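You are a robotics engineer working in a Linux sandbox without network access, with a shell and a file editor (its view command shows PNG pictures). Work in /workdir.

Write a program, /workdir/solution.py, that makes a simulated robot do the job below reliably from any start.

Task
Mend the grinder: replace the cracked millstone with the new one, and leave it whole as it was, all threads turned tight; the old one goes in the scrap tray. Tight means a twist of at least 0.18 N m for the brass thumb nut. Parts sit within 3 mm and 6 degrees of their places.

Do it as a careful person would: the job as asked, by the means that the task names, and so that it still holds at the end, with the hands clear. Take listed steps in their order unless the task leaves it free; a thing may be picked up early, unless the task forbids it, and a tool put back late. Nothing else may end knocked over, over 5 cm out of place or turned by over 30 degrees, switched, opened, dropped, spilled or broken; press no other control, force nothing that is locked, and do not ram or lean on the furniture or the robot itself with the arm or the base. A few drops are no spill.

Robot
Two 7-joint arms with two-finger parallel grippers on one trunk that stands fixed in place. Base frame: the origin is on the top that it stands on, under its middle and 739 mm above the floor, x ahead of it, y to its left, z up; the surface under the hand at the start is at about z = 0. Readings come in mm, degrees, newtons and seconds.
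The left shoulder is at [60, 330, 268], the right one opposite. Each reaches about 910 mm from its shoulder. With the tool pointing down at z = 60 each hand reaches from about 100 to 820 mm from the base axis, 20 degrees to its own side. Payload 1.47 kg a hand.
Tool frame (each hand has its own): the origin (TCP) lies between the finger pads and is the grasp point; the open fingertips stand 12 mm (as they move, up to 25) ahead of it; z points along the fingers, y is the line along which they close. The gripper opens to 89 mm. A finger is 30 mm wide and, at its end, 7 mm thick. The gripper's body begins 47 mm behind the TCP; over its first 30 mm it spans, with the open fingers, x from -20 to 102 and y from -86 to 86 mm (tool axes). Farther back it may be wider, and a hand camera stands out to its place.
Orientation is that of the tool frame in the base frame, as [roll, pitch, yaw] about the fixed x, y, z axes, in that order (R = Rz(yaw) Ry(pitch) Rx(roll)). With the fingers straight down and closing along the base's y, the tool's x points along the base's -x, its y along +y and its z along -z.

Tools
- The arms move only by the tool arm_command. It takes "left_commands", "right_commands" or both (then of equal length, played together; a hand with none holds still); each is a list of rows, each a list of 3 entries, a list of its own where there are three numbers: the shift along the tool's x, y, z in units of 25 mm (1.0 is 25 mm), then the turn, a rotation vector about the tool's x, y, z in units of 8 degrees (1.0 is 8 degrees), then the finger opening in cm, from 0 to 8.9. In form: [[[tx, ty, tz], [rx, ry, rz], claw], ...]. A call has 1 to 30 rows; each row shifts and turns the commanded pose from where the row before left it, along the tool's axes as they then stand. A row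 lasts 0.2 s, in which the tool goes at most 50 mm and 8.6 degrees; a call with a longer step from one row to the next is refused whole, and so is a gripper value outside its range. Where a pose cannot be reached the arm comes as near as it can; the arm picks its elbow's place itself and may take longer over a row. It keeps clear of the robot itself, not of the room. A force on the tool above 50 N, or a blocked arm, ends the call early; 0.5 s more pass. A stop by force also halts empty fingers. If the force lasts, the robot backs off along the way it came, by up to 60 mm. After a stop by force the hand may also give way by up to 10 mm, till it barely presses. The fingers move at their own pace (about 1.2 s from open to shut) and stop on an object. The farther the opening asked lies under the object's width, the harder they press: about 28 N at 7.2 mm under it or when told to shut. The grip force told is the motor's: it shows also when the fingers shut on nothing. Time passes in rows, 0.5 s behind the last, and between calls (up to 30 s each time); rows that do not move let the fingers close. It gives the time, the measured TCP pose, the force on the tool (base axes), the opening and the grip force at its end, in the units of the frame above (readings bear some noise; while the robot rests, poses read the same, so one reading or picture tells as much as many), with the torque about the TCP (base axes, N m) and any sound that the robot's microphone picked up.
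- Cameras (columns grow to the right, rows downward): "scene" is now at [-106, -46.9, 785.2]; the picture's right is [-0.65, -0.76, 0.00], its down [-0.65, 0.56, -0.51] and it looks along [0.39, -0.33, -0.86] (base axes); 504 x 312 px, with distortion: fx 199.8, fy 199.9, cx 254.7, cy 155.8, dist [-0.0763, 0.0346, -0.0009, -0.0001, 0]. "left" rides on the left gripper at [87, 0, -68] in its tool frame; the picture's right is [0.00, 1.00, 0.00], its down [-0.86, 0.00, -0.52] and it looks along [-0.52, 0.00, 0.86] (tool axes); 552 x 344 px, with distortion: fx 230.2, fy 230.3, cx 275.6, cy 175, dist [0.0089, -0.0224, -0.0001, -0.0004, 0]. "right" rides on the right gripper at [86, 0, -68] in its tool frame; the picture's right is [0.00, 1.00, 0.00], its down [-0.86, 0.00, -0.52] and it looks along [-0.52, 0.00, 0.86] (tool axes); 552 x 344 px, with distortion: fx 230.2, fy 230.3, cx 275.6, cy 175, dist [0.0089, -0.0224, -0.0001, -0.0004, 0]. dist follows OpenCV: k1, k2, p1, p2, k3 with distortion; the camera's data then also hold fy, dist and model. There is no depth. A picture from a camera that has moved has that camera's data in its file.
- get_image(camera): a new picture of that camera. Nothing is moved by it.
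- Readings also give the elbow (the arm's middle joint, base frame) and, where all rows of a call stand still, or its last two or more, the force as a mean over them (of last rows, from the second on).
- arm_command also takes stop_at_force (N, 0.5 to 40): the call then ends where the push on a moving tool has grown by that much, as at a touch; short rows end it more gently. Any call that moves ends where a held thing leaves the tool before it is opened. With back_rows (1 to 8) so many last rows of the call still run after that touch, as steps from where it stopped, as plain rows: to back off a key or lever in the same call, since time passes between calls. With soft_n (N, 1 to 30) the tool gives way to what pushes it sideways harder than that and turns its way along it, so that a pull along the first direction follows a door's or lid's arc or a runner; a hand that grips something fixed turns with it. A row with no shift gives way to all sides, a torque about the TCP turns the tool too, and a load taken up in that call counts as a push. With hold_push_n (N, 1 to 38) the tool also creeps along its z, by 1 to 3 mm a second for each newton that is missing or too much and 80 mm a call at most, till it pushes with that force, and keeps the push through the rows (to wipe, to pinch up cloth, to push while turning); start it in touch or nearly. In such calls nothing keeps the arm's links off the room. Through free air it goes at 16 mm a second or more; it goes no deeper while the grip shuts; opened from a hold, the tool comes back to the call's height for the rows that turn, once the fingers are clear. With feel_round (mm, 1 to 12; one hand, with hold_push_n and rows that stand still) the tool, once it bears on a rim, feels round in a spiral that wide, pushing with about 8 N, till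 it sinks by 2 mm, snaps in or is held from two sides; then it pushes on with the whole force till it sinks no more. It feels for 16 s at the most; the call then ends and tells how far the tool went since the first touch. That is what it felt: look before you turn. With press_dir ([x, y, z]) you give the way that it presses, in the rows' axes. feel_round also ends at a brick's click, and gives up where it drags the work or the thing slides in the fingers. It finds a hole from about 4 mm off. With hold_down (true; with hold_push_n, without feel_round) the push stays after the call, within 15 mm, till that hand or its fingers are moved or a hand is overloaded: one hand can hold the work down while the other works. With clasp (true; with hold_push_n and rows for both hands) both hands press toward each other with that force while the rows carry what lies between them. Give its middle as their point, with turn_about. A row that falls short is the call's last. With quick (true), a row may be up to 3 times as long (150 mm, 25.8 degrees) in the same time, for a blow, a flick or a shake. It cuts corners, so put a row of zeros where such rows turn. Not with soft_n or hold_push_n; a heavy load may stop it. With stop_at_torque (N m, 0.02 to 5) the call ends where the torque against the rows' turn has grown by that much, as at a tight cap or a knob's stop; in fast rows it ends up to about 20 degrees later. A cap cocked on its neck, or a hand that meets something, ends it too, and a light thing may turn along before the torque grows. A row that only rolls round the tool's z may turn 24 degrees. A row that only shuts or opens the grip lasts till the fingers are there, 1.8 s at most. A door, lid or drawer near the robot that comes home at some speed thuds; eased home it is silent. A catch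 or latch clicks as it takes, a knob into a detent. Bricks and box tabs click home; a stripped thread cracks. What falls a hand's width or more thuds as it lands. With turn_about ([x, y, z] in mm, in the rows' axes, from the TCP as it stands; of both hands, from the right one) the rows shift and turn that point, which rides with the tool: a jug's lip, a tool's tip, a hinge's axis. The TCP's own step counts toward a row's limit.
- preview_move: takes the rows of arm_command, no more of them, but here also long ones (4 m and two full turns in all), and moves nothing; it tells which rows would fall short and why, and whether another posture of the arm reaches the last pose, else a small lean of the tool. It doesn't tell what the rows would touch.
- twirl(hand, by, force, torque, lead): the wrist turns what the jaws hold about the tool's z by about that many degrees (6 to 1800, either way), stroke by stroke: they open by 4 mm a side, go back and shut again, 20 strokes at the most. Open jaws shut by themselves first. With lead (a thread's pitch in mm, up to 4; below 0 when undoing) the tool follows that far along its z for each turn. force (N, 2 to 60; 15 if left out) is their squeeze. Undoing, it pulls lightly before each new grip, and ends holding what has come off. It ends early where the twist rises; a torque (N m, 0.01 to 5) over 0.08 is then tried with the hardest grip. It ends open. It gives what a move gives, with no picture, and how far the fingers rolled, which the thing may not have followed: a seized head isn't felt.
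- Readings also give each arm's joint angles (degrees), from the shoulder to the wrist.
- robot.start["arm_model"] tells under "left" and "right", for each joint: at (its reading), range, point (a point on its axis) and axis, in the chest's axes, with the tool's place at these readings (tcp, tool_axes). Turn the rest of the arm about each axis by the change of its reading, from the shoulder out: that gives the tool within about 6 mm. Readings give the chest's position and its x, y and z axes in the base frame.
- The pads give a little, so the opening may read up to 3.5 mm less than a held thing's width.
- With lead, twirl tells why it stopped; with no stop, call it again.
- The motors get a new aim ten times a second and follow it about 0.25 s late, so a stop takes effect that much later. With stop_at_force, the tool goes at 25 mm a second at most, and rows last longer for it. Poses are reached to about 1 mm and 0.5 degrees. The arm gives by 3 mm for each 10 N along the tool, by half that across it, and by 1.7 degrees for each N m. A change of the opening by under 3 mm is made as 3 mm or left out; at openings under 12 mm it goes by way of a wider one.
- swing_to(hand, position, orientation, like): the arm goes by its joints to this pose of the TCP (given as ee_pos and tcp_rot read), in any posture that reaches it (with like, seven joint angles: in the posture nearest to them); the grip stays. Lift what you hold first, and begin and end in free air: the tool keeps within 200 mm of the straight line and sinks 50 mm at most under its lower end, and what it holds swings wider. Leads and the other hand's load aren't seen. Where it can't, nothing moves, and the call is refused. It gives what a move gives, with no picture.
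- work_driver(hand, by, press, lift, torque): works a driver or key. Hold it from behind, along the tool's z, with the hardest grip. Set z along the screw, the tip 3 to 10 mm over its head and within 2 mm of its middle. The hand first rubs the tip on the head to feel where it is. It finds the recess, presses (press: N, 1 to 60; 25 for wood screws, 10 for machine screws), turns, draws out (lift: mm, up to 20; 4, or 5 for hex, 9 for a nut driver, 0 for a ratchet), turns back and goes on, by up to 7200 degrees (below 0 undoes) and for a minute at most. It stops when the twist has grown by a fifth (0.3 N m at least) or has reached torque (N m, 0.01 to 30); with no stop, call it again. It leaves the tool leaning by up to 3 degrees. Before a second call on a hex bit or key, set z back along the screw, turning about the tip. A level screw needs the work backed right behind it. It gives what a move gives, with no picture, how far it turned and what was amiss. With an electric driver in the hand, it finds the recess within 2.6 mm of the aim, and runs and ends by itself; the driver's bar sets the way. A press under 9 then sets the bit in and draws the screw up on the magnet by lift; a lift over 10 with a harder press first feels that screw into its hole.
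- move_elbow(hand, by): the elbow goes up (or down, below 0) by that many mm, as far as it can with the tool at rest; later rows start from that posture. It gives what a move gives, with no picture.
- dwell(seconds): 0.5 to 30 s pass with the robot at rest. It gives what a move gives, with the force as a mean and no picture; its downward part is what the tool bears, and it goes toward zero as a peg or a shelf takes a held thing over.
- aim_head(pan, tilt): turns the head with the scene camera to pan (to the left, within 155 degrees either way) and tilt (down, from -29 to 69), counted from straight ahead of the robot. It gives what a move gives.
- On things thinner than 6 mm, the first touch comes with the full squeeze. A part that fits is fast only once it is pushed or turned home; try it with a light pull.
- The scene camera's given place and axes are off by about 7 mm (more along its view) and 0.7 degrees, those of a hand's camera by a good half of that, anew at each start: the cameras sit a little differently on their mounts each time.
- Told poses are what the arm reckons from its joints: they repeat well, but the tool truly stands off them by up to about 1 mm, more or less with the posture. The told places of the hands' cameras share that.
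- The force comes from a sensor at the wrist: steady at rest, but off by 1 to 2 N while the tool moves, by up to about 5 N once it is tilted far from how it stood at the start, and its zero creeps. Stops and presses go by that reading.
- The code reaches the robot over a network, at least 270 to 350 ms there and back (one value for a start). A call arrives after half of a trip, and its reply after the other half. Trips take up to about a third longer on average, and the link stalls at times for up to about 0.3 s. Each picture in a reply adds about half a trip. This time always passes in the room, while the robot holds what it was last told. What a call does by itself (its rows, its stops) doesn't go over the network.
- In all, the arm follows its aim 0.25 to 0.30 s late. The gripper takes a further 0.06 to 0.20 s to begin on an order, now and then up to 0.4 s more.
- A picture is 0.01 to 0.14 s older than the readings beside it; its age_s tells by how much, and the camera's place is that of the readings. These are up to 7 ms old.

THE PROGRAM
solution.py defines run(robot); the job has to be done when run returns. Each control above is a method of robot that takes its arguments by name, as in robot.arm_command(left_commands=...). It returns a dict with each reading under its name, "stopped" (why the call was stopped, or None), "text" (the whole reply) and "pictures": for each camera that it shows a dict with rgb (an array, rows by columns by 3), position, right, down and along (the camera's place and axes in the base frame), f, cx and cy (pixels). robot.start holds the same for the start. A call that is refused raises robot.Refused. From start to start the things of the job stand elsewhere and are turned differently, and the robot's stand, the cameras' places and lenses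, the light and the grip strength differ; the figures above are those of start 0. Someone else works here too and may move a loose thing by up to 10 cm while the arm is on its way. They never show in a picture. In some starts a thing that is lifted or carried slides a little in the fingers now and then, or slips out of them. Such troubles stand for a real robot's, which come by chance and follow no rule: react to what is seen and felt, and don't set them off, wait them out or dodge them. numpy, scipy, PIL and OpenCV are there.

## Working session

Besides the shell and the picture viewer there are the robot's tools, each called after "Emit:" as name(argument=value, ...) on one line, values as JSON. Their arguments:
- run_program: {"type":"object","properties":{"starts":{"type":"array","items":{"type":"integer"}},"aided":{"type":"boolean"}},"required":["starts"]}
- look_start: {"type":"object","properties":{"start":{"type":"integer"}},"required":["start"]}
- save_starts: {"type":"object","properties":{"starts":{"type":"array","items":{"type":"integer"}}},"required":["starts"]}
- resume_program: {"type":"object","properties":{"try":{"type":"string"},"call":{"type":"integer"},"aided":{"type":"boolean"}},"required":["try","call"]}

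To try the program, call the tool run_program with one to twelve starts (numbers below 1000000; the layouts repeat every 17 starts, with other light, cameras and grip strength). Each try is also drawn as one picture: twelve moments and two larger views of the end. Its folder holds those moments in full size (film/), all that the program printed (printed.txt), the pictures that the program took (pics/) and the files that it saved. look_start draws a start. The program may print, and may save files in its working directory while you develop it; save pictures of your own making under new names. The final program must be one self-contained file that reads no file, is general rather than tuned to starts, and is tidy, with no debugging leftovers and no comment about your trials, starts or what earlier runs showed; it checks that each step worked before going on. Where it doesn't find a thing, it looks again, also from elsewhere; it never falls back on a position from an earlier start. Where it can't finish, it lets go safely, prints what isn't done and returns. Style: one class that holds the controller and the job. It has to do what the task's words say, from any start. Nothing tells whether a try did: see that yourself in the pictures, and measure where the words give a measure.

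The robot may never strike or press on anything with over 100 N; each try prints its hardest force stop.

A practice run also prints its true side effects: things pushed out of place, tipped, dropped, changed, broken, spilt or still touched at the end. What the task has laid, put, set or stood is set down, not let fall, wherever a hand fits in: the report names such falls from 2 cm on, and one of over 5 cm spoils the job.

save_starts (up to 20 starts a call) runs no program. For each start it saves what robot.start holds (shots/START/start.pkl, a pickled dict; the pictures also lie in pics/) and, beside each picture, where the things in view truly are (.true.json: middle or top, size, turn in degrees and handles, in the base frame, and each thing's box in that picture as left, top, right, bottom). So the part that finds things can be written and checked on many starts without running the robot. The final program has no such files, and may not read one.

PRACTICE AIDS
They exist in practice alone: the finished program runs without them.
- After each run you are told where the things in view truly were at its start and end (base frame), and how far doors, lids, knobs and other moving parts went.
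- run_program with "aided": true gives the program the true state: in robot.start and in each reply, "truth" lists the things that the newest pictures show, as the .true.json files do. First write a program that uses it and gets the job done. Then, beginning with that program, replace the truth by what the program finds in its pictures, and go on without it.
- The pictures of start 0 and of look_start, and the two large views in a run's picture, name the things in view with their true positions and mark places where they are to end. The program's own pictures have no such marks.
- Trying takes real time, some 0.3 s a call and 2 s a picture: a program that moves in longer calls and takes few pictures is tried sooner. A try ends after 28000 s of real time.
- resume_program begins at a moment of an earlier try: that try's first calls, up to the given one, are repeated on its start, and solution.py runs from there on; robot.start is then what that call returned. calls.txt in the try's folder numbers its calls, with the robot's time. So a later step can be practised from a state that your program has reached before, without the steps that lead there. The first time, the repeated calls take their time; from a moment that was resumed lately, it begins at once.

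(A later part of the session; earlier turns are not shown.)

```bash
cd /workdir && sed -n 1,520p src/b_job.py
```

```text
class GrinderJob:
    """Controller and job. A stance is a tool pose as (x, y, z, yaw of the camera's side, lean toward that side).

    LookupError means that a step went amiss and can be tried again, RuntimeError that the job can't go on.
    """

    def __init__(self, robot):
        self.robot = robot
        self.state = dict(robot.start)
        self.arms = {hand: self.read_arm(hand) for hand in HANDS}
        self.claw = {hand: self.state[f"{hand}_opening"] for hand in HANDS}
        self.mounts = {camera: np.zeros(6) for camera in (*HANDS, "scene")}
        self.table_colour = {}
        self.rests = {}
        self.room = None
        self.stack = ["base", *STRIPPING[::-1]]
        self.places = {}
        self.held = None
        self.worker = None
        self.station_yaw = None
        self.calibrated = set()
        self.parked = set()
        self.spoilt = []
        self.strayed = set()
        self.seen = {}
        self.busy = HANDS[0]
        self.nut_turns = 0.0
        self.scrapped = self.tight = False

    # ------------------------------------------------------------------ readings and plain moves

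    def read_arm(self, hand):
        model = self.state["arm_model"][hand]
        chest, axes = np.array(self.state["chest position"]), np.array(self.state["chest axes"])
        directions = np.array(model["axis"]) @ axes
        return SimpleNamespace(
            at=np.array(model["at"]), limits=np.transpose(model["range"]) + [[4], [-4]],
            points=np.array(model["point"]) @ axes + chest, tcp=np.array(model["tcp"]) @ axes + chest,
            axes=directions / np.linalg.norm(directions, axis=1, keepdims=True),
            tool=Rotation.from_matrix((np.array(model["tool_axes"]) @ axes).T).as_matrix())

    def tool(self, hand):
        return (np.array(self.state[f"{hand}_ee_pos"]),
                Rotation.from_euler("xyz", self.state[f"{hand}_tcp_rot"], degrees=True).as_matrix())

    def stance(self, hand):
        position, axes = self.tool(hand)
        return np.r_[position, heading(axes[:, 1]) + 90, np.degrees(np.arctan2(-axes[2, 0], -axes[2, 2]))]

    def joints(self, hand):
        return np.array(self.state[f"{hand}_joint angles"])

    def opening(self, hand):
        return self.state[f"{hand}_opening"]

    def call(self, control, **arguments):
        """Use a control and keep its readings. Gives why it stopped, if it did."""
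        reply = getattr(self.robot, control)(**arguments)
        self.state.update(reply)
        stop = reply["stopped"]
        if self.held and ("left the tool" in (stop or "") or self.opening(self.held.hand) < GRIPS[self.held.name][0] - 7):
            name = self.held.name
            self.places[name], self.held = upright(self.load_pose()[0] * [1, 1, 0]), None
            self.stray(name, "slipped out of the fingers")
        return stop

    def stray(self, name, trouble="isn't where it was"):
        """Note that a thing has to be looked for, and break off the step."""
        self.strayed.add(name)
        raise LookupError(f"the {name} {trouble}")

    def rows(self, hand, rows, **options):
        """Play rows of (shift, turn) in the tool's axes."""
        self.busy = hand
        commands = [[(np.array(shift) / 25).tolist(), (np.array(twist) / 8).tolist(), min(self.claw[hand], 89) / 10]
                    for shift, twist in rows]
        return self.call("arm_command", **{f"{hand}_commands": commands}, **options)

    def follow(self, hand, stances, **options):
        """Pass through the stances, a row for each; more where the step is too long for one."""
        path = [self.stance(hand)]
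        for stance in stances:
            change = np.r_[stance[:3] - path[-1][:3], wrap(stance[3:] - path[-1][3:])]
            count = int(max(np.linalg.norm(change[:3]) / 44, np.hypot(*change[3:]) / 7.5)) + 1
            path += list(path[-1] + change * np.arange(1, count + 1)[:, None] / count)
        for part in np.array_split(path[1:], (len(path) - 2) // 30 + 1) if len(stances) else ():
            position, axes = self.tool(hand)
            rows = []
            for stance in part:
                aim = attitudes(stance)
                rows.append(((stance[:3] - position) @ axes, Rotation.from_matrix(axes.T @ aim).as_rotvec(degrees=True)))
                position, axes = stance[:3], aim
            stop = self.rows(hand, rows, **options)
            if stop:
                return stop
            now = self.tool(hand)
            if np.linalg.norm(now[0] - position) > 5 or Rotation.from_matrix(now[1].T @ axes).magnitude() > 0.03:
                return "the arm fell short"
        return None

    def line(self, hand, stance, step=20.0, **options):
        """Go straight to the stance."""
        start = self.stance(hand)
        change = stance - start
        change[3] = wrap(change[3])
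        count = int(max(np.linalg.norm(change[:3]) / step, np.hypot(*change[3:]) / 6)) + 1
        return self.follow(hand, start + change * np.arange(1, count + 1)[:, None] / count, **options)

    def rise(self, hand, z, step=15.0):
        stance = self.stance(hand)
        if z > stance[2] + 1 and self.line(hand, np.r_[stance[:2], z, stance[3:]], step):
            raise LookupError("the hand was stopped on its way up")

    def sink(self, hand, stance, ledges=(), force=4.0, hop=0.0):
        """Hop up, go across and down to the stance till a touch; slowly where the TCP is near a ledge's height."""
        here = self.stance(hand) + lifted(hop)
        heights = [here[2]]
        while heights[-1] > stance[2]:
            below = [ledge + 2.5 for ledge in ledges if ledge - 2 < heights[-1]]
            heights.append(max(min(heights[-1] - 0.6, max(below + [heights[-1] - 5])), stance[2]))
        path = [np.r_[stance[:2], z, stance[3:]] for z in heights]
        return self.follow(hand, [here] + path if hop else path, stop_at_force=force)

    def set_claw(self, hand, opening):
        self.claw[hand] = opening
        self.rows(hand, [((0, 0, 0), (0, 0, 0))])

    def roll(self, hand, angle, **options):
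        """Turn the tool about its own axis; above zero is clockwise for a tool that points down."""
        count = int(abs(angle) / 20) + 1
        return self.rows(hand, [((0, 0, 0), (0, 0, angle / count))] * count, **options)

    def swing(self, hand, stance, joints):
        orientation = Rotation.from_matrix(attitudes(stance)).as_euler("xyz", degrees=True)
        try:
            return self.call("swing_to", hand=hand, position=stance[:3].tolist(), orientation=orientation.tolist(),
                             like=joints.tolist())
        except self.robot.Refused as refusal:
            return str(refusal)

    # ------------------------------------------------------------------ the room and ways through it

    def map_room(self, views):
        """Find the table, the wall behind it and what stands on it: space is free where the table shows behind it."""
        cells = GRID_ORIGIN + GRID_STEP * np.moveaxis(np.indices(GRID_SIZE), 0, -1)
        free = np.zeros(GRID_SIZE, bool)
        for view in views:
            table = cv2.morphologyEx((view.tints["table"] > 0.5).astype(np.uint8), cv2.MORPH_OPEN, np.ones((4, 4)))
            for name, pose in self.places.items():
                shape = stacked(self.stack) if name == "base" else SHAPES[name]
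                points = outline(shape, (view.position - pose[0]) @ pose[1], 8.0)[0] @ pose[1].T + pose[0]
                if ((points - view.position) @ view.axes[2]).min() > 50:
                    hull = cv2.convexHull(project(view, points).astype(np.int32))
                    cv2.fillConvexPoly(table, hull, 1)
                    cv2.polylines(table, [hull], True, 1, 9)
            free |= sample(table, project(view, cells)) > 0
        labels, _ = ndimage.label(ndimage.binary_opening(free[..., 0], np.ones((3, 3))))
        near = labels[np.linalg.norm(cells[:, :, 0, :2], axis=-1) < 450]
        if not near.any():
            raise RuntimeError("the table isn't in sight")
        top = labels == np.bincount(near[near > 0]).argmax()
        middle, size, angle = cv2.minAreaRect(cells[:, :, 0, :2][top].astype(np.float32))
        across = bearing(angle + 90 * (size[0] > size[1]))
        edge = np.r_[middle, 0] + np.linspace(-0.45, 0.45, 40)[:, None] * max(size) * np.cross(UP, across)
        shade = [np.nanmedian([sample(view.tints["bright"], project(view, edge + side * across * (min(size) / 2 + 20)), np.nan)
                               for view in views]) for side in (1, -1)]
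        if shade[1] < shade[0]:
            across = -across
        inside = np.all([np.abs((cells[:, :, 0, :2] - middle) @ bearing(angle + 90 * k)[:2]) < size[k] / 2 - 25
                         for k in (0, 1)], 0)
        for arm in self.arms.values():
            inside &= np.linalg.norm(cells[:, :, 0, :2] - arm.points[0, :2], axis=-1) > 125
        filled = np.logical_and.accumulate(~free, -1) & inside[..., None]
        self.room = SimpleNamespace(
            wall=(across, across[:2] @ middle + min(size) / 2), table=top, cells=cells[:, :, 0],
            margin=ndimage.distance_transform_edt(top) * GRID_STEP,
            gaps=ndimage.distance_transform_edt(~filled) * GRID_STEP - GRID_STEP / 2)

    def cell(self, points):
        index = np.clip(np.round((points - GRID_ORIGIN) / GRID_STEP).astype(int), 0, np.array(GRID_SIZE) - 1)
        return tuple(np.moveaxis(index, -1, 0))

    def gaps(self, hand, points, skip):
        """The distance of the points from all that the hand's arm must keep clear of, save the things in skip."""
        normal, distance = self.room.wall
        ceiling = GRID_ORIGIN[2] + GRID_STEP * GRID_SIZE[2]
        gaps = [distance - points @ normal,
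                np.hypot(self.room.gaps[self.cell(points)], np.maximum(points[..., 2] - ceiling, 0))]
        for name, pose in self.places.items():
            if name not in skip:
                gaps.append(gap_to(SHAPES[name], pose, points))
        if "base" not in skip:
            gaps += [gap_to(stacked(self.stack), self.places["base"], points),
                     gap_to(GRINDER_BULK, self.places["base"], points)]
        other = HANDS[hand == HANDS[0]]
        gaps.append(gap_to(ARM_FOOT, upright(self.arms[other].points[0] * [1, 1, 0]), points))
        rest = self.rests[other]
        centres, radii = arm_balls(self.arms[other], rest.joints)
        position, axes, balls = rest.stance[:3], attitudes(rest.stance), hand_balls(89)[-9:]
        head = np.array(self.robot.start["pictures"]["scene"]["position"])
        for centre, radius in [*zip(centres, radii), *zip(balls[:, :3] @ axes.T + position, balls[:, 3] + 30),
                               *((head * t, 45) for t in np.linspace(0.1, 1, 14))]:
            gaps.append(np.linalg.norm(points - centre, axis=-1) - radius)
        return np.min(gaps, 0)

    def hand_clearance(self, hand, stances, opening, skip=(), load=None):
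        """The room left around the hand at each stance, and around the load: points in the tool's axes."""
        balls = hand_balls(opening)
        if load is not None:
            balls = np.vstack([balls, np.c_[load, np.zeros(len(load))]])
        centres = balls[:, :3] @ np.swapaxes(attitudes(stances), -1, -2) + stances[..., None, :3]
        shoulder = self.arms[hand].points[1]
        gaps = np.min([self.gaps(hand, centres, skip), gap_to(ARM_FOOT, upright(shoulder * [1, 1, 0]), centres),
                       np.linalg.norm(centres - shoulder, axis=-1) - 75], 0)
        return (gaps - balls[:, 3]).min(-1)

    def arm_clearance(self, hand, joints):
        centres, radii = arm_balls(self.arms[hand], joints)
        return (self.gaps(hand, centres[..., 2:, :], ()) - radii[2:]).min(-1) - 10

    def polar(self, hand, stances):
        """Stances as (distance, azimuth, z, yaw from the azimuth, lean) about the arm's foot."""
        x, y = np.moveaxis(stances[..., :2] - self.arms[hand].points[0, :2], -1, 0)
        azimuth = np.degrees(np.arctan2(y, x))
        return np.stack([np.hypot(x, y), azimuth, stances[..., 2], wrap(stances[..., 3] - azimuth), stances[..., 4]], -1)

    def from_polar(self, hand, polar):
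        distance, azimuth, z, yaw, lean = np.moveaxis(polar, -1, 0)
        x, y = self.arms[hand].points[0, :2]
        return np.stack([x + distance * np.cos(np.radians(azimuth)), y + distance * np.sin(np.radians(azimuth)),
                         z, yaw + azimuth, lean], -1)

    def natural_postures(self, hand, paths):
        """The joint angles along each short path of stances, coming from the arm reaching straight out at it."""
        arm = self.arms[hand]
        seed = np.tile([0.0, -20, 0, 120, 0, 80, 0], (len(paths), 1))
        tcp = arm_frames(arm, seed[:1])[0][0]
        goal = self.polar(hand, paths[:, 0])
        start = goal * [0, 1, 0, 0, 0] + [np.linalg.norm((tcp - arm.points[0])[:2]), 0, tcp[2], 0, 0]
        seed[:, 0] = wrap(goal[:, 1] - heading(tcp - arm.points[0])) * np.sign(arm.axes[0, 2])
        lead_in = start[:, None] + (goal - start)[:, None] * np.linspace(0, 1, 10)[:, None]
        joints, reached = postures(arm, seed, np.concatenate([self.from_polar(hand, lead_in), paths], 1))
        return joints[:, 10:], reached[:, 10:]

    def rate(self, hand, paths, opening, skip=()):
        """The least room that hand and arm have along each short path of stances; far below zero if out of reach."""
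        joints, reached = self.natural_postures(hand, paths)
        room = np.minimum(self.hand_clearance(hand, paths, opening, skip), self.arm_clearance(hand, joints))
        ease = np.minimum((joints - self.arms[hand].limits[0]).min(-1), (self.arms[hand].limits[1] - joints).min(-1))
        strain = np.maximum(60 - joints[..., 3], 0) + np.maximum(25 - np.abs(joints[..., 5]), 0)
        return np.where(reached, np.minimum(np.minimum(room, 4 * ease + 5), 40 - 1.5 * strain), -1000).min(-1)

    def travel(self, hand, goal):
        """Go to the stance on an arc about the arm's foot, as low as the things in between allow."""
        for other in HANDS:
            if other != hand and np.linalg.norm(self.stance(other)[:3] - self.rests[other].stance[:3]) > 20:
                self.cross(other, self.rests[other].stance)
        self.cross(hand, goal)
        natural = self.natural_postures(hand, goal[None, None])[0][0, 0]
        if np.abs(natural - self.joints(hand))[2] > 12 and goal[2] > SPINDLE_TOP + 30:
            self.swing(hand, goal, natural)

    def cross(self, hand, goal):
        path = self.way(hand, goal)
        if path is None:
            raise LookupError(f"the {hand} hand finds no free way")
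        stop = self.follow(hand, path)
        if stop:
            raise LookupError(f"the {hand} hand was stopped on its way: {stop}")

    def way(self, hand, goal):
        """The stances on the way to the goal, or None where no way is free."""
        start, end = self.polar(hand, self.stance(hand)), self.polar(hand, goal)
        step, angle = (25.0, 5.5) if self.held else (40.0, 6.5)
        change = end - start
        length = np.linalg.norm([change[0], np.radians(change[1]) * max(start[0], end[0]), 2 * change[2]])
        count = int(max(length / step, np.hypot(change[1] + change[3], change[4]) / angle)) + 2
        t = np.linspace(0, 1, count)[:, None]
        arc = start + change * t
        arc[:, 2] = start[2] + change[2] * (t ** 3 if change[2] < 0 else 1 - (1 - t) ** 3)[:, 0]
        load = None
        if self.held:
            origin, axes = self.held.pose
            load = outline(SHAPES[self.held.name], np.array([0, 0, -500.0]), 15.0)[0] @ axes.T + origin
        best = (-np.inf, None)
        for floor in (0, 150, 200, 250, 290, 330, 370, 420):
            if 0 < floor < arc[:, 2].min():
                continue
            level = np.c_[arc[:, :2], np.maximum(arc[:, 2], floor), arc[:, 3:]]
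            legs = [np.linspace(a, b, int(abs(a[2] - b[2]) / step) + 2) for a, b in ((start, level[0]), (level[-1], end))]
            path = self.from_polar(hand, np.vstack([legs[0], level[1:-1], legs[1]]))
            joints, reached = postures(self.arms[hand], self.joints(hand), path[None])
            room = np.minimum(self.hand_clearance(hand, path, self.claw[hand] or self.opening(hand), load=load),
                              self.arm_clearance(hand, joints[0]))
            least = room.min() - min(room[0], room[-1], 25) if reached.all() else -np.inf
            if least > best[0] and room.min() > min(room[0] - 1, room[-1] - 1, 4):
                best = (least, path)
            if best[0] > -4:
                break
        path = best[1]
        return None if path is None else path[np.r_[False, np.abs(np.diff(path, axis=0)).max(1) > 1e-6]]

    # ------------------------------------------------------------------ looking

    def look(self, camera):
        picture = self.robot.get_image(camera=camera)["pictures"][camera]
        rgb = picture["rgb"].astype(np.float32)
        if camera not in self.table_colour:
            colours = colour(rgb)
            reddish = (colours[..., 0] > 0.25) & (np.abs(colours[..., 1] - 0.2) < 0.27)
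            if reddish.mean() < 0.02:
                raise RuntimeError(f"the {camera} camera doesn't show the table")
            self.table_colour[camera] = np.median(colours[reddish], 0)
        return SimpleNamespace(
            rgb=rgb, edges=edge_field(rgb), tints=tint_maps(rgb, self.table_colour[camera]), mount=self.mounts[camera],
            position=np.array(picture["position"], float),
            axes=np.array([picture["right"], picture["down"], picture["along"]], float),
            f=picture["f"], fy=picture.get("fy", picture["f"]), cx=picture["cx"], cy=picture["cy"],
            dist=picture.get("dist", [0] * 5), tool=self.tool(camera) if camera in HANDS else None,
            opening=self.opening(camera) if camera in HANDS else None,
            load=(SHAPES[self.held.name], self.load_pose()) if self.held else None)

    def shape(self, name):
        return stacked(self.stack) if name == "base" else SHAPES[name]

    def spot(self, name, views):
        """The likeliest poses of a thing anywhere on the table, each with its score, the best first."""
        cells = self.room.cells[ndimage.binary_dilation(self.room.table, iterations=8)] * [1, 1, 0]
        origins = (cells[:, None] + [(0, 0, 0), (5, 5, 0), (0, 5, 0), (5, 0, 0)]).reshape(-1, 3)
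        for other, pose in self.places.items():
            if other != name and other != "tray":
                origins = origins[np.linalg.norm((origins - pose[0])[:, :2], axis=1) > (75 if other == "base" else 30)]
        period = PERIODS.get(name, 15)
        yaws = np.arange(0, period, 15)
        scores = np.array([[likeness(view, name, origins, turn(yaw * UP)) for view in views] for yaw in yaws])
        total = (scores.max(1) + scores.sum(1) / len(views)) / 2
        found = []
        for _ in range(4):
            k, i = np.unravel_index(total.argmax(), total.shape)
            view = views[scores[k, :, i].argmax()]
            spins = 4 if name == "base" else 1
            tries = [match([view], self.shape(name), upright(origins[i], yaws[k] + 90 * spin), 14, 10 * (name in PERIODS))
                     for spin in range(spins)]
            pose, score = max(tries, key=lambda result: result[1])
            found.append((pose, score * total[k, i]))
            total[:, np.linalg.norm(origins - origins[i], axis=1) < 45] = 0
        return sorted(found, key=lambda result: -result[1])

    def find(self, name, views):
        """Whether the views show the thing; its place is noted if they do."""
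        pose, score = self.spot(name, views)[0]
        if score > FOUND[name == "base"]:
            self.places[name] = pose
            self.strayed.discard(name)
        return name not in self.strayed

    def survey(self):
        """Look the table over, from other sides too if need be, till all that has strayed is found."""
        views = []
        pan, tilt = self.robot.start["head pan, tilt"]
        for aside in (0, 35, -35):
            for hand in sorted(HANDS, key=lambda hand: hand != self.busy) if self.room else ():
                stance = self.from_polar(hand, self.polar(hand, self.rests[hand].stance) + [0, aside, 0, 0, 0])
                if self.way(hand, stance) is not None:
                    self.cross(hand, stance)
            if self.room:
                self.call("aim_head", pan=float(np.clip(pan + aside, -150, 150)), tilt=float(np.clip(tilt, 45, 68)))
            views += [self.look(camera) for camera in (*HANDS, "scene")]
            if not self.room:
                self.map_room(views)
            if all([self.find(name, views) for name in sorted(self.strayed)]):
                return views
        raise RuntimeError(f"can't find the {' and the '.join(sorted(self.strayed))}")

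    def calibrate(self, hand):
        """Find the camera's true place on the hand, by rolling the wrist over the grinder."""
        mount, shape = self.mounts[hand], stacked(self.stack)
        stance = self.from_polar(hand, self.polar(hand, np.r_[self.places["base"][0][:2], 295, 0, 0]) * [1, 1, 1, 0, 0])
        self.claw[hand] = 89
        self.travel(hand, stance)
        views, tries = [self.look(hand)], []
        for mount[2] in (-10, -5, 0, 5, 10):
            tries.append((*match(views, shape, self.places["base"], 32, 0), mount[2]))
        pose, _, mount[2] = max(tries, key=lambda result: result[1])
        steps = lattice(None, None, None, None, None, (180, 2))
        pose = shifted(pose, steps[edge_scores(views, shape, pose, steps).argmax()] * ("crank" in self.stack))
        pose, _, mount[:] = fit(views, shape, pose, (4, 4, 0, 0, 0, 3), mount_slack=(0, 0, 6, 0, 0, 0))
        stance[:3] = np.r_[pose[0][:2], 280]
        self.line(hand, stance)
        joints, views = self.joints(hand), []
        sense = np.sign(arm_frames(self.arms[hand], joints[None])[3][0, 6, 2])
        for angle in (0, 14, 45, 88, -88, None):
            if angle is None:
                self.swing(hand, stance, joints)
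                self.travel(hand, np.r_[stance[:2], 290, self.station_yaw if hand == self.worker else stance[3],
                                        LEAN * (hand == self.worker)])
            elif angle:
                self.swing(hand, stance + [0, 0, 0, angle, 0], joints + sense * angle * np.eye(7)[6])
            views.append(self.look(hand))
            for _ in range(2):
                pose, support, mount[:] = fit(views, shape, upright(pose[0] * [1, 1, 0], heading(pose[1][:, 0])),
                                              (4, 4, 0.5, 0, 0, 3), mount_slack=(4, 4, 5, 0.3, 0.3, 0.3))
        if support < 0.45:
            mount[:] = 0
            self.stray("base")
        self.places["base"] = pose
        self.calibrated.add(hand)

    def locate(self, name, view, reach=9):
        """Measure where a thing on the table stands, near where it should be."""
        origin, axes = self.places[name]
        shape = SHAPES[name]
        pose, score = match([view], shape, (origin * [1, 1, 0], axes), reach, 10 * (name in PERIODS))
        pose, support, _ = fit([view], shape, pose, (3, 3, 1, 0, 0, 3 * (name in PERIODS)))
        if score < 0.45 or support < 0.4 or likeness(view, name, *pose) < 0.2:
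            self.stray(name)
        self.places[name] = pose
        return pose

    def locate_base(self, view, slack):
        """Measure where the grinder stands, since it gives way to a push."""
        pose, score = match([view], stacked(self.stack), self.places["base"], 6, 0)
        if np.linalg.norm(pose[0] - self.places["base"][0]) < 2.5:
            pose = self.places["base"]
        else:
            slack = 2.0
        pose, support, _ = fit([view], stacked(self.stack, ["base"]), pose, (slack, slack, slack / 4, 0, 0, slack))
        if score < 0.4:
            self.stray("base")
        self.places["base"] = pose

    def locate_mounted(self, name, view):
        """Measure how a part sits on the grinder."""
        origin, axes = self.places["base"]
        pose, shape = (origin + SEATS[name] * UP, axes), stacked(self.stack, [name], -SEATS[name])
        steps, slack = lattice((1, 1), (1, 1), (3, 1)), (0.5, 0.5, 1, 0, 0, 0)
        if name == "crank":
            steps, slack = lattice(None, None, (2, 1), None, None, (6, 1.5)), (0.3, 0.3, 0.5, 0, 0.5, 3)
            pose = shifted(pose, np.array([0, 0, 0, 0, CRANK_SAG, 0]))
        scores = edge_scores([view], shape, pose, steps)
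        pose, support, _ = fit([view], shape, pose, slack, steps[scores.argmax()])
        if scores.max() < 0.4 or support < 0.35:
            raise LookupError(f"the {name} isn't in its seat")
        return pose

    def load_pose(self):
        position, axes = self.tool(self.held.hand)
        return position + axes @ self.held.pose[0], axes @ self.held.pose[1]

    def locate_load(self, view):
        """Measure how the held part lies in the fingers: it can slide along the pads and pivot between them."""
        shape, pose = SHAPES[self.held.name], self.load_pose()
        slack, start = np.array([0.5, 0.5, 0.5, 0, 0.3, 1.5 * (self.held.name == "crank")]), None
        near, wide = lattice((2, 1), (1, 1), (2, 1)), lattice((8, 1), None, (12, 1), None, (16, 4))
        scores = [edge_scores([view], shape, pose, steps) - np.abs(steps) @ [0.008, 0, 0.004, 0, 0.002, 0]
                  for steps in (near, wide)]
        if scores[1].max() > scores[0].max() + 0.05:
            pose, slack = shifted(pose, wide[scores[1].argmax()]), slack * [3, 1, 3, 1, 8, 1]
        else:
            start = near[scores[0].argmax()]
        (origin, axes), support, _ = fit([view], shape, pose, slack, start)
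        if support < 0.3:
            raise LookupError(f"the {self.held.name} doesn't lie well in the fingers")
        position, tool = self.tool(self.held.hand)
        self.held.pose = (origin - position) @ tool, tool.T @ axes

    # ------------------------------------------------------------------ choosing grips and places

    @staticmethod
    def grip_stances(name, origins, yaws, lean, height=None):
        """The stances that grip a part standing level at the origins; the crank points away from the camera."""
        width, usual, _ = GRIPS[name]
        rise = (usual if height is None else height) + fingertip(width) * np.cos(np.radians(lean)) + 15 * np.sin(np.radians(lean))
        origins, yaws = np.broadcast_arrays(np.atleast_2d(origins), np.reshape(yaws, (-1, 1)))
        return np.c_[origins + rise * UP, yaws[:, 0], np.full(len(yaws), lean)]

    @staticmethod
    def wide(name):
        return min(GRIPS[name][0] + 22, 89)

    def choose_station(self):
        """Pick the arm that does the work, and the side from which it reaches in under the spindle's top."""
        origin, axes = self.places["base"]
        best = (-np.inf, None, None)
        for hand in HANDS:
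            azimuth = heading(origin - self.arms[hand].points[0])
            distance = np.linalg.norm((origin - self.arms[hand].points[0])[:2])
            tops = [self.grip_stances("nut", origin + SEATS["nut"] * UP, azimuth + np.array([0, -90, 90]), 0),
                    self.grip_stances("crank", origin + SEATS["crank"] * UP, heading(-axes[:, 0]), 0)]
            top = self.rate(hand, np.vstack(tops)[:, None] + np.outer([55, 0], np.eye(5)[2]), 50, ["base"]).min()
            offs = np.arange(-150, 151, 15)
            low = self.grip_stances("new millstone", origin + SEATS["new millstone"] * UP, azimuth + offs, LEAN)
            room = np.minimum(self.rate(hand, low[:, None] + np.outer([170, 85, 0], np.eye(5)[2]), 89, ["base"]), top)
            merit = np.minimum(room, 20) - 0.02 * np.abs(offs) - 0.02 * distance + 0.1 * room
            if merit.max() > best[0] and room[merit.argmax()] > 0:
                best = (merit.max(), hand, azimuth + offs[merit.argmax()])
        if best[1] is None:
            raise RuntimeError("neither arm has room to work on the grinder")
        _, self.worker, self.station_yaw = best

    def choose_grip(self, name, pose, hand, lean, skip, yaws=None):
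        """The roomiest stance that grips the part at the pose, and the room it has."""
        if yaws is None:
            yaws = [heading(-pose[1][:, 0])] if name == "crank" else heading(pose[1][:, 0]) + np.arange(0, 360, 10)
        low = lean == 0 and "stone" in name
        stances = self.grip_stances(name, pose[0], yaws, lean, 3 if low else None)
        room = self.rate(hand, stances[:, None] + np.outer([HOVER, 0], np.eye(5)[2]), self.wide(name), skip)
        off = np.abs(self.polar(hand, stances)[:, 3])
        room[off > 172] = -1000
        merit = np.minimum(room, 20) + 0.1 * room - 0.02 * off + 4 * (np.arange(len(room)) == 0) * (name in self.parked)
        return stances[merit.argmax()], room[merit.argmax()]

    def choose_spot(self, name, needs):
        """A free place near the grinder for the part, as a pose. needs lists the (hand, lean) that must reach it."""
        hand, lean = needs[0]
        cells = self.room.cells[::3, ::3][self.room.margin[::3, ::3] > 75] * [1, 1, 0]
        distance = np.linalg.norm(cells - self.arms[hand].points[0] * [1, 1, 0], axis=1)
        cells = cells[(distance > 240) & (distance < 640)]
```

```bash
cd /workdir && sed -n 520,880p src/b_job.py
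```

```text
        cells = cells[(distance > 240) & (distance < 640)]
        radius = 75 if name == "crank" else GRIPS[name][0] / 2
        free = self.gaps(hand, cells + 10 * UP, [name]) - radius
        azimuths = self.polar(hand, np.c_[cells, 0 * cells[:, :2]])[:, 1]
        sweep = np.abs(azimuths - heading(self.places["base"][0] - self.arms[hand].points[0]))
        cost = 0.06 * np.linalg.norm(cells - self.places["base"][0], axis=1) - 0.3 * np.minimum(free, 80)
        cost += 0.05 * sweep + np.maximum(np.abs(azimuths) - 110, 0)
        for other in ("new millstone", "tray"):
            if other in self.places and other != name:
                cost += 0.3 * np.maximum(190 - np.linalg.norm(cells - self.places[other][0], axis=1), 0)
        for spoilt in self.spoilt:
            free[np.linalg.norm(cells - spoilt, axis=1) < 80] = 0
        keep = np.argsort(np.where(free > 30, cost, np.inf))[:min(90, (free > 30).sum())]
        offs = np.arange(-150, 151, 30)
        origins, cost, azimuths = (np.repeat(values[keep], len(offs), 0) for values in (cells, cost, azimuths))
        offs = np.tile(offs, len(keep))
        stances = self.grip_stances(name, origins, azimuths + offs, lean)
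        room = self.rate(hand, stances[:, None] + np.outer([HOVER, 0], np.eye(5)[2]), self.wide(name), [name])
        for k in np.argsort(np.where(room > 12, cost + 0.04 * np.abs(offs) - 0.7 * room, np.inf))[:min(60, (room > 12).sum())]:
            pose = upright(origins[k], stances[k, 3] + 180 * (name == "crank"))
            if (all(self.choose_grip(name, pose, *need, [name])[1] > 12 for need in needs[1:])
                    and self.way(hand, stances[k] + lifted(HOVER)) is not None):
                return pose
        raise RuntimeError(f"there is no free place for the {name}")

    def load_stance(self, origin, yaw):
        """The stance with this yaw in which the held part stands level at the origin."""
        offset, axes = self.held.pose
        stance = np.r_[origin, yaw, np.degrees(np.arctan2(-axes[0, 2], -axes[2, 2]))]
        stance[:3] -= attitudes(stance) @ offset
        return stance

    # ------------------------------------------------------------------ taking and setting down

    def close_on(self, name, hand, pose):
        """Shut the fingers on the part that stands at the pose."""
        self.set_claw(hand, 0)
        if abs(self.opening(hand) - GRIPS[name][0]) > 5:
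            self.set_claw(hand, self.wide(name))
            raise LookupError(f"the fingers didn't get the {name}")
        position, axes = self.tool(hand)
        attitude = pose[1] if name == "crank" else turn(self.stance(hand)[3] * UP)
        self.held = SimpleNamespace(name=name, hand=hand, pose=((pose[0] - position) @ axes * [1, 0, 1], axes.T @ attitude))

    def let_go(self):
        name, hand, self.held = self.held.name, self.held.hand, None
        self.set_claw(hand, min(GRIPS[name][0] + 14, 89))

    def reach_down(self, hand, stance):
        if self.sink(hand, stance):
            raise LookupError("the hand touched something on its way down")

    def pick(self, name, hand, lean):
        """Take a part from the table."""
        self.claw[hand] = self.wide(name)
        for _ in range(4):
            aim = self.places[name]
            stance, room = self.choose_grip(name, aim, hand, lean, [name])
            if room < 2:
                raise LookupError(f"the {hand} hand has no room at the {name}")
            self.travel(hand, stance + lifted(HOVER))
            pose = self.locate(name, self.look(hand), 9 if name in self.parked else 24)
            if np.linalg.norm((pose[0] - aim[0])[:2]) < 6:
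                break
        yaw = heading(-pose[1][:, 0]) if name == "crank" else stance[3]
        stance = self.choose_grip(name, upright(pose[0] * [1, 1, 0], yaw + 180 * (name == "crank")), hand, lean, [name], [yaw])[0]
        self.reach_down(hand, stance)
        self.close_on(name, hand, (pose[0] * [1, 1, 0], pose[1]))
        del self.places[name]
        self.rise(hand, stance[2] + HOVER)

    def set_down(self, pose, skip=()):
        """Stand the held part at the pose, by touch."""
        name, hand = self.held.name, self.held.hand
        yaw = heading(pose[1][:, 0]) + 180 * (name == "crank")
        self.travel(hand, self.load_stance(pose[0] + HOVER * UP, yaw))
        view = self.look(hand)
        self.locate_load(view)
        if "tray" in skip:
            before = self.places["tray"][0]
            shift = (self.locate("tray", view, 24)[0] - before) * [1, 1, 0]
            pose = pose[0] + shift, pose[1]
        elif sample(view.tints["table"], project(view, ring(GRIPS[name][0] / 2 + 8, 0, 16) + pose[0])).mean() < 0.6:
            self.spoilt.append(pose[0])
            raise LookupError(f"the place chosen for the {name} isn't free")
        stance = self.load_stance(pose[0], yaw)
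        self.line(hand, stance + lifted(30))
        touched = self.sink(hand, stance - lifted(12), stance[2] + np.array([1, -3, -7]), 2)
        if not touched or self.stance(hand)[2] > stance[2] + 8:
            self.spoilt.append(pose[0])
            raise LookupError(f"the {name} didn't meet the table where it should")
        origin, axes = self.load_pose()
        self.let_go()
        self.places[name] = upright(origin * [1, 1, 0] + pose[0] * UP, heading(axes[:, 0]))
        self.parked.add(name)
        self.scrapped |= "tray" in skip
        self.rise(hand, stance[2] + HOVER)
        self.locate(name, self.look(hand))

    def held_lean(self):
        return LEAN if self.load_stance(np.zeros(3), 0)[4] > LEAN / 2 else 0

    def park(self, needs=()):
        self.set_down(self.choose_spot(self.held.name, [(self.held.hand, self.held_lean()), *needs]))

    # ------------------------------------------------------------------ work on the grinder

    def over_grinder(self, name):
        """The stance that grips the part in its seat, and the one from which the hand goes down to it."""
        origin, axes = self.places["base"]
        yaw = {"nut": heading(origin - self.arms[self.worker].points[0]),
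               "crank": heading(-axes[:, 0])}.get(name, self.station_yaw)
        stance = self.grip_stances(name, origin + SEATS[name] * UP, yaw, GRIPS[name][2])[0]
        return stance, stance + lifted(max(OVER_SPINDLE - SEATS[name], 50))

    def approach(self, name):
        """Bring the open fingers to just above a part on the grinder, and measure how it sits."""
        hand = self.worker
        self.claw[hand] = self.wide(name)
        stance, hover = self.over_grinder(name)
        self.travel(hand, hover)
        view = self.look(hand)
        self.locate_base(view, 0.5)
        if hover[2] > stance[2] + 60:
            self.reach_down(hand, self.over_grinder(name)[0] + lifted(45))
            view = self.look(hand)
            self.locate_base(view, 1.5)
        return self.locate_mounted(name, view)

    def take_off(self, name):
        """Lift a part off the spindle."""
        hand = self.worker
        origin, axes = self.approach(name)
        level, hover = self.over_grinder(name)
        level[:2] = origin[:2]
        stance = level
        if name == "crank":
            level[3], sag, hub = heading(-axes[:, 0]), np.degrees(np.arcsin(-axes[2, 0])), origin + 6 * axes[:, 2]
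            level[:2] = hub[:2]
            stance = np.r_[hub + turn(sag * axes[:, 1]) @ (level[:3] - hub), level[3], -sag]
        self.reach_down(hand, stance)
        if name == "nut":
            self.unscrew(stance)
        else:
            self.close_on(name, hand, (np.r_[origin[:2], SEATS[name]], axes))
        self.stack.remove(name)
        if name == "crank":
            self.line(hand, level + lifted(2), 1.5)
        self.withdraw(hover[2])

    def withdraw(self, height):
        """Draw the held part up along the spindle, and see where that leaves the grinder."""
        hand = self.worker
        start = self.stance(hand)
        for k, z in enumerate([start[2] + 45, height] if height > start[2] + 60 else [height]):
            if self.line(hand, np.r_[start[:2], z, start[3:]], 5, stop_at_force=12):
                raise LookupError(f"the {self.held.name} sticks on the spindle")
            if k == 0:
                self.locate_base(self.look(hand), 1.5)

    def unscrew(self, stance):
        """Undo the nut by half turns, till a light pull finds it free. Ends holding it."""
        hand = self.worker
        if not self.nut_turns:
            self.call("twirl", hand=hand, by=-40, force=40, lead=-1)
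        for _ in range(20):
            self.claw[hand] = GRIPS["nut"][0] + 12
            risen = min(self.nut_turns, 6)
            self.regrip(stance + [0, 0, risen, -90, 0])
            self.close_on("nut", hand, upright(np.r_[stance[:2], SEATS["nut"] + risen]))
            self.roll(hand, -180)
            self.nut_turns += 0.5
            if not self.pull_holds():
                return
            self.let_go()
        raise LookupError("the nut doesn't come off")

    def regrip(self, stance):
        """Roll the open hand back to the stance."""
        hand = self.worker
        angle = self.polar(hand, self.stance(hand))[3] - self.polar(hand, stance)[3]
        if abs(angle) > 12:
            self.roll(hand, angle - 5 * np.sign(angle))
        self.line(hand, stance)

    def pull_holds(self):
        """Whether the thread keeps the gripped nut from following a light pull."""
        hand = self.worker
        return self.rows(hand, [((0, 0, -0.6), (0, 0, 0))] * 10, stop_at_force=4) is not None

    def start_thread(self):
        """With the nut resting on the stud: turn it till the thread holds it."""
        hand = self.worker
        self.roll(hand, 175, hold_push_n=3)
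        if not self.pull_holds():
            raise LookupError("the nut's thread didn't take")
        self.let_go()
        self.stack.append("nut")
        self.run_down(self.stance(hand))

    def run_down(self, stance):
        """Screw the nut down by half turns till it is snug, and tighten it."""
        hand = self.worker
        seated = self.over_grinder("nut")[0]
        for stroke in range(24):
            self.regrip(np.r_[stance[:2], max(stance[2] - 0.5 * stroke, seated[2]), seated[3] + 90, 0])
            self.set_claw(hand, 0)
            snug = self.roll(hand, 180, stop_at_torque=0.08)
            self.set_claw(hand, GRIPS["nut"][0] + 12)
            if snug:
                break
        self.regrip(np.r_[self.stance(hand)[:3], seated[3] + 30, 0])
        self.call("twirl", hand=hand, by=180, force=40, torque=TIGHTENING, lead=1)
        self.set_claw(hand, self.wide("nut"))
        self.rise(hand, self.over_grinder("nut")[1][2])
        view = self.look(hand)
        self.locate_base(view, 1.5)
        self.locate_mounted("nut", view)
        self.tight = True

    def put_on(self):
        """Let the held part down into its seat; where it catches, try the likeliest place that hasn't been tried."""
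        name, hand = self.held.name, self.worker
        stance, hover = self.over_grinder(name)
        yaw = stance[3] + 88 * (name == "nut")
        floor = SPINDLE_TOP - 0.5 if name == "nut" else SEATS[name]
        self.travel(hand, self.load_stance(self.places["base"][0] + (hover[2] - stance[2] + SEATS[name]) * UP, yaw))
        view = self.look(hand)
        self.locate_load(view)
        self.locate_base(view, 0.3 if GRIPS[name][2] else 1.0)
        origin, axes = self.places["base"]
        if name == "crank":
            yaw = heading(-axes[:, 0]) + wrap(self.stance(hand)[3] - heading(-self.load_pose()[1][:, 0]))
        aim = self.load_stance(np.r_[self.seen.get(name, origin)[:2], origin[2] + floor], yaw)
        ledges = [aim[2] + ledge - floor for ledge in (*LEDGES[name], floor)]
        offsets = lattice((3, 0.2), (3, 0.2))[:, :2]
        odds = np.exp(-0.5 * (np.linalg.norm(offsets, axis=1) / 1.0) ** 2)
        play = 0.35 if name == "crank" else 0.8
        for attempt in range(14):
            best = offsets[ndimage.gaussian_filter(odds.reshape(31, 31), 3).argmax()]
            touched = self.sink(hand, aim + np.r_[best, -6, 0, 0], ledges, 2, 3 * (attempt > 0))
            missed = (self.stance(hand) - aim)[:3]
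            if touched and missed[2] < 3:
                return self.start_thread() if name == "nut" else self.release_seated(hover)
            if not touched:
                break
            odds *= 1 - 0.9 * np.exp(-0.5 * (np.linalg.norm(offsets - missed[:2], axis=1) / play) ** 4)
        raise LookupError(f"the {name} doesn't go into its seat")

    def release_seated(self, hover):
        name, hand = self.held.name, self.worker
        self.let_go()
        self.stack.append(name)
        self.rise(hand, self.stance(hand)[2] + 45)
        self.claw[hand] = self.wide(name)
        view = self.look(hand)
        self.locate_base(view, 1.5)
        pose = self.locate_mounted(name, view)
        if name == "cover":
            self.seen["hopper"] = pose[0]
        self.rise(hand, hover[2])

    # ------------------------------------------------------------------ the job

    def ferry_hand(self, name, pose, skip):
        """The hand that has most room to grip the part from above at the pose; the working one if it has enough."""
        rooms = {hand: self.choose_grip(name, pose, hand, 0, skip)[1] for hand in HANDS}
        hand = self.worker if rooms[self.worker] > 8 else max(rooms, key=rooms.get)
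        if rooms[hand] < 0:
            raise RuntimeError(f"no hand has room for the {name}")
        if hand not in self.calibrated:
            self.calibrate(hand)
        return hand

    def fetch(self, name):
        """Get a part from the table into the working hand, gripped as the grinder needs it."""
        lean = GRIPS[name][2]
        if self.choose_grip(name, self.places[name], self.worker, lean, [name])[1] < 8:
            self.pick(name, self.ferry_hand(name, self.places[name], [name]), 0)
            self.park([(self.worker, lean)])
        self.pick(name, self.worker, lean)

    def scrap(self, name):
        """Lay the part in the tray; where the grip on it can't get in there, stand it aside and take it from above."""
        origin, axes = self.places["tray"]
        floor = origin * [1, 1, 0] + TRAY_FLOOR * UP, axes
        if self.held and self.choose_grip(name, floor, self.held.hand, self.held_lean(), ["tray"])[1] < 8:
            self.park([(hand, 0) for hand in HANDS if self.choose_grip(name, floor, hand, 0, ["tray"])[1] > 8][:1])
        if not self.held:
            self.pick(name, self.ferry_hand(name, floor, ["tray", name]), 0)
        stance = self.choose_grip(name, floor, self.held.hand, self.held_lean(), ["tray"])[0]
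        self.set_down(upright(floor[0], stance[3]), ["tray"])

    def get_ready(self):
        """Raise both hands to where their cameras overlook the table, and find the things of the job."""
        for hand in HANDS:
            stance = self.from_polar(hand, np.array([300, self.polar(hand, self.stance(hand))[1], 600, 0, -31]))
            self.line(hand, stance, 40)
            self.rests[hand] = SimpleNamespace(stance=stance, joints=self.joints(hand))
        self.strayed = {"base", "tray", "new millstone"}
        self.map_room(self.survey())

    def regain(self):
        """Look for what has strayed: from where the hand is, then from afar."""
        views = [self.look(self.busy)]
        if not all([self.find(name, views) for name in sorted(self.strayed)]):
            if self.held:
                self.park()
            self.survey()

    def back_off(self):
        """After a step that went amiss, go straight up till the hand and its load are clear."""
        hand = self.busy
        if not self.held:
            self.set_claw(hand, max(self.claw[hand], min(self.opening(hand) + 14, 89)))
        stance = self.stance(hand)
        lowest = self.load_pose()[0][2] if self.held else stance[2] - 30
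        clear = OVER_SPINDLE if np.linalg.norm((stance[:3] - self.places["base"][0])[:2]) < 60 else HOVER
        if lowest < clear - 3:
            self.line(hand, stance + lifted(clear - lowest), 5, stop_at_force=15)

    def advance(self):
        """Do the next thing that the state of the job asks for."""
        old = STRIPPING[-1]
        if self.strayed:
            self.regain()
        elif self.worker not in self.calibrated:
            self.choose_station()
            self.calibrate(self.worker)
            self.choose_station()
        elif old in self.stack:
            self.park() if self.held else self.take_off(self.stack[-1])
        elif not self.scrapped:
            self.scrap(old)
        elif "nut" in self.stack:
            self.approach("nut")
            self.run_down(self.over_grinder("nut")[0])
        elif not self.held:
            self.fetch(BUILDING[len(self.stack) - 1])
        else:
            self.put_on()

    def run(self):
        self.get_ready()
        troubles = 0
        while not self.tight:
            try:
                self.advance()
            except LookupError as trouble:
                troubles += 1
                if troubles > 3:
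                    raise RuntimeError(trouble)
                self.back_off()
        self.cross(self.worker, self.rests[self.worker].stance)


def run(robot):
    GrinderJob(robot).run()
```

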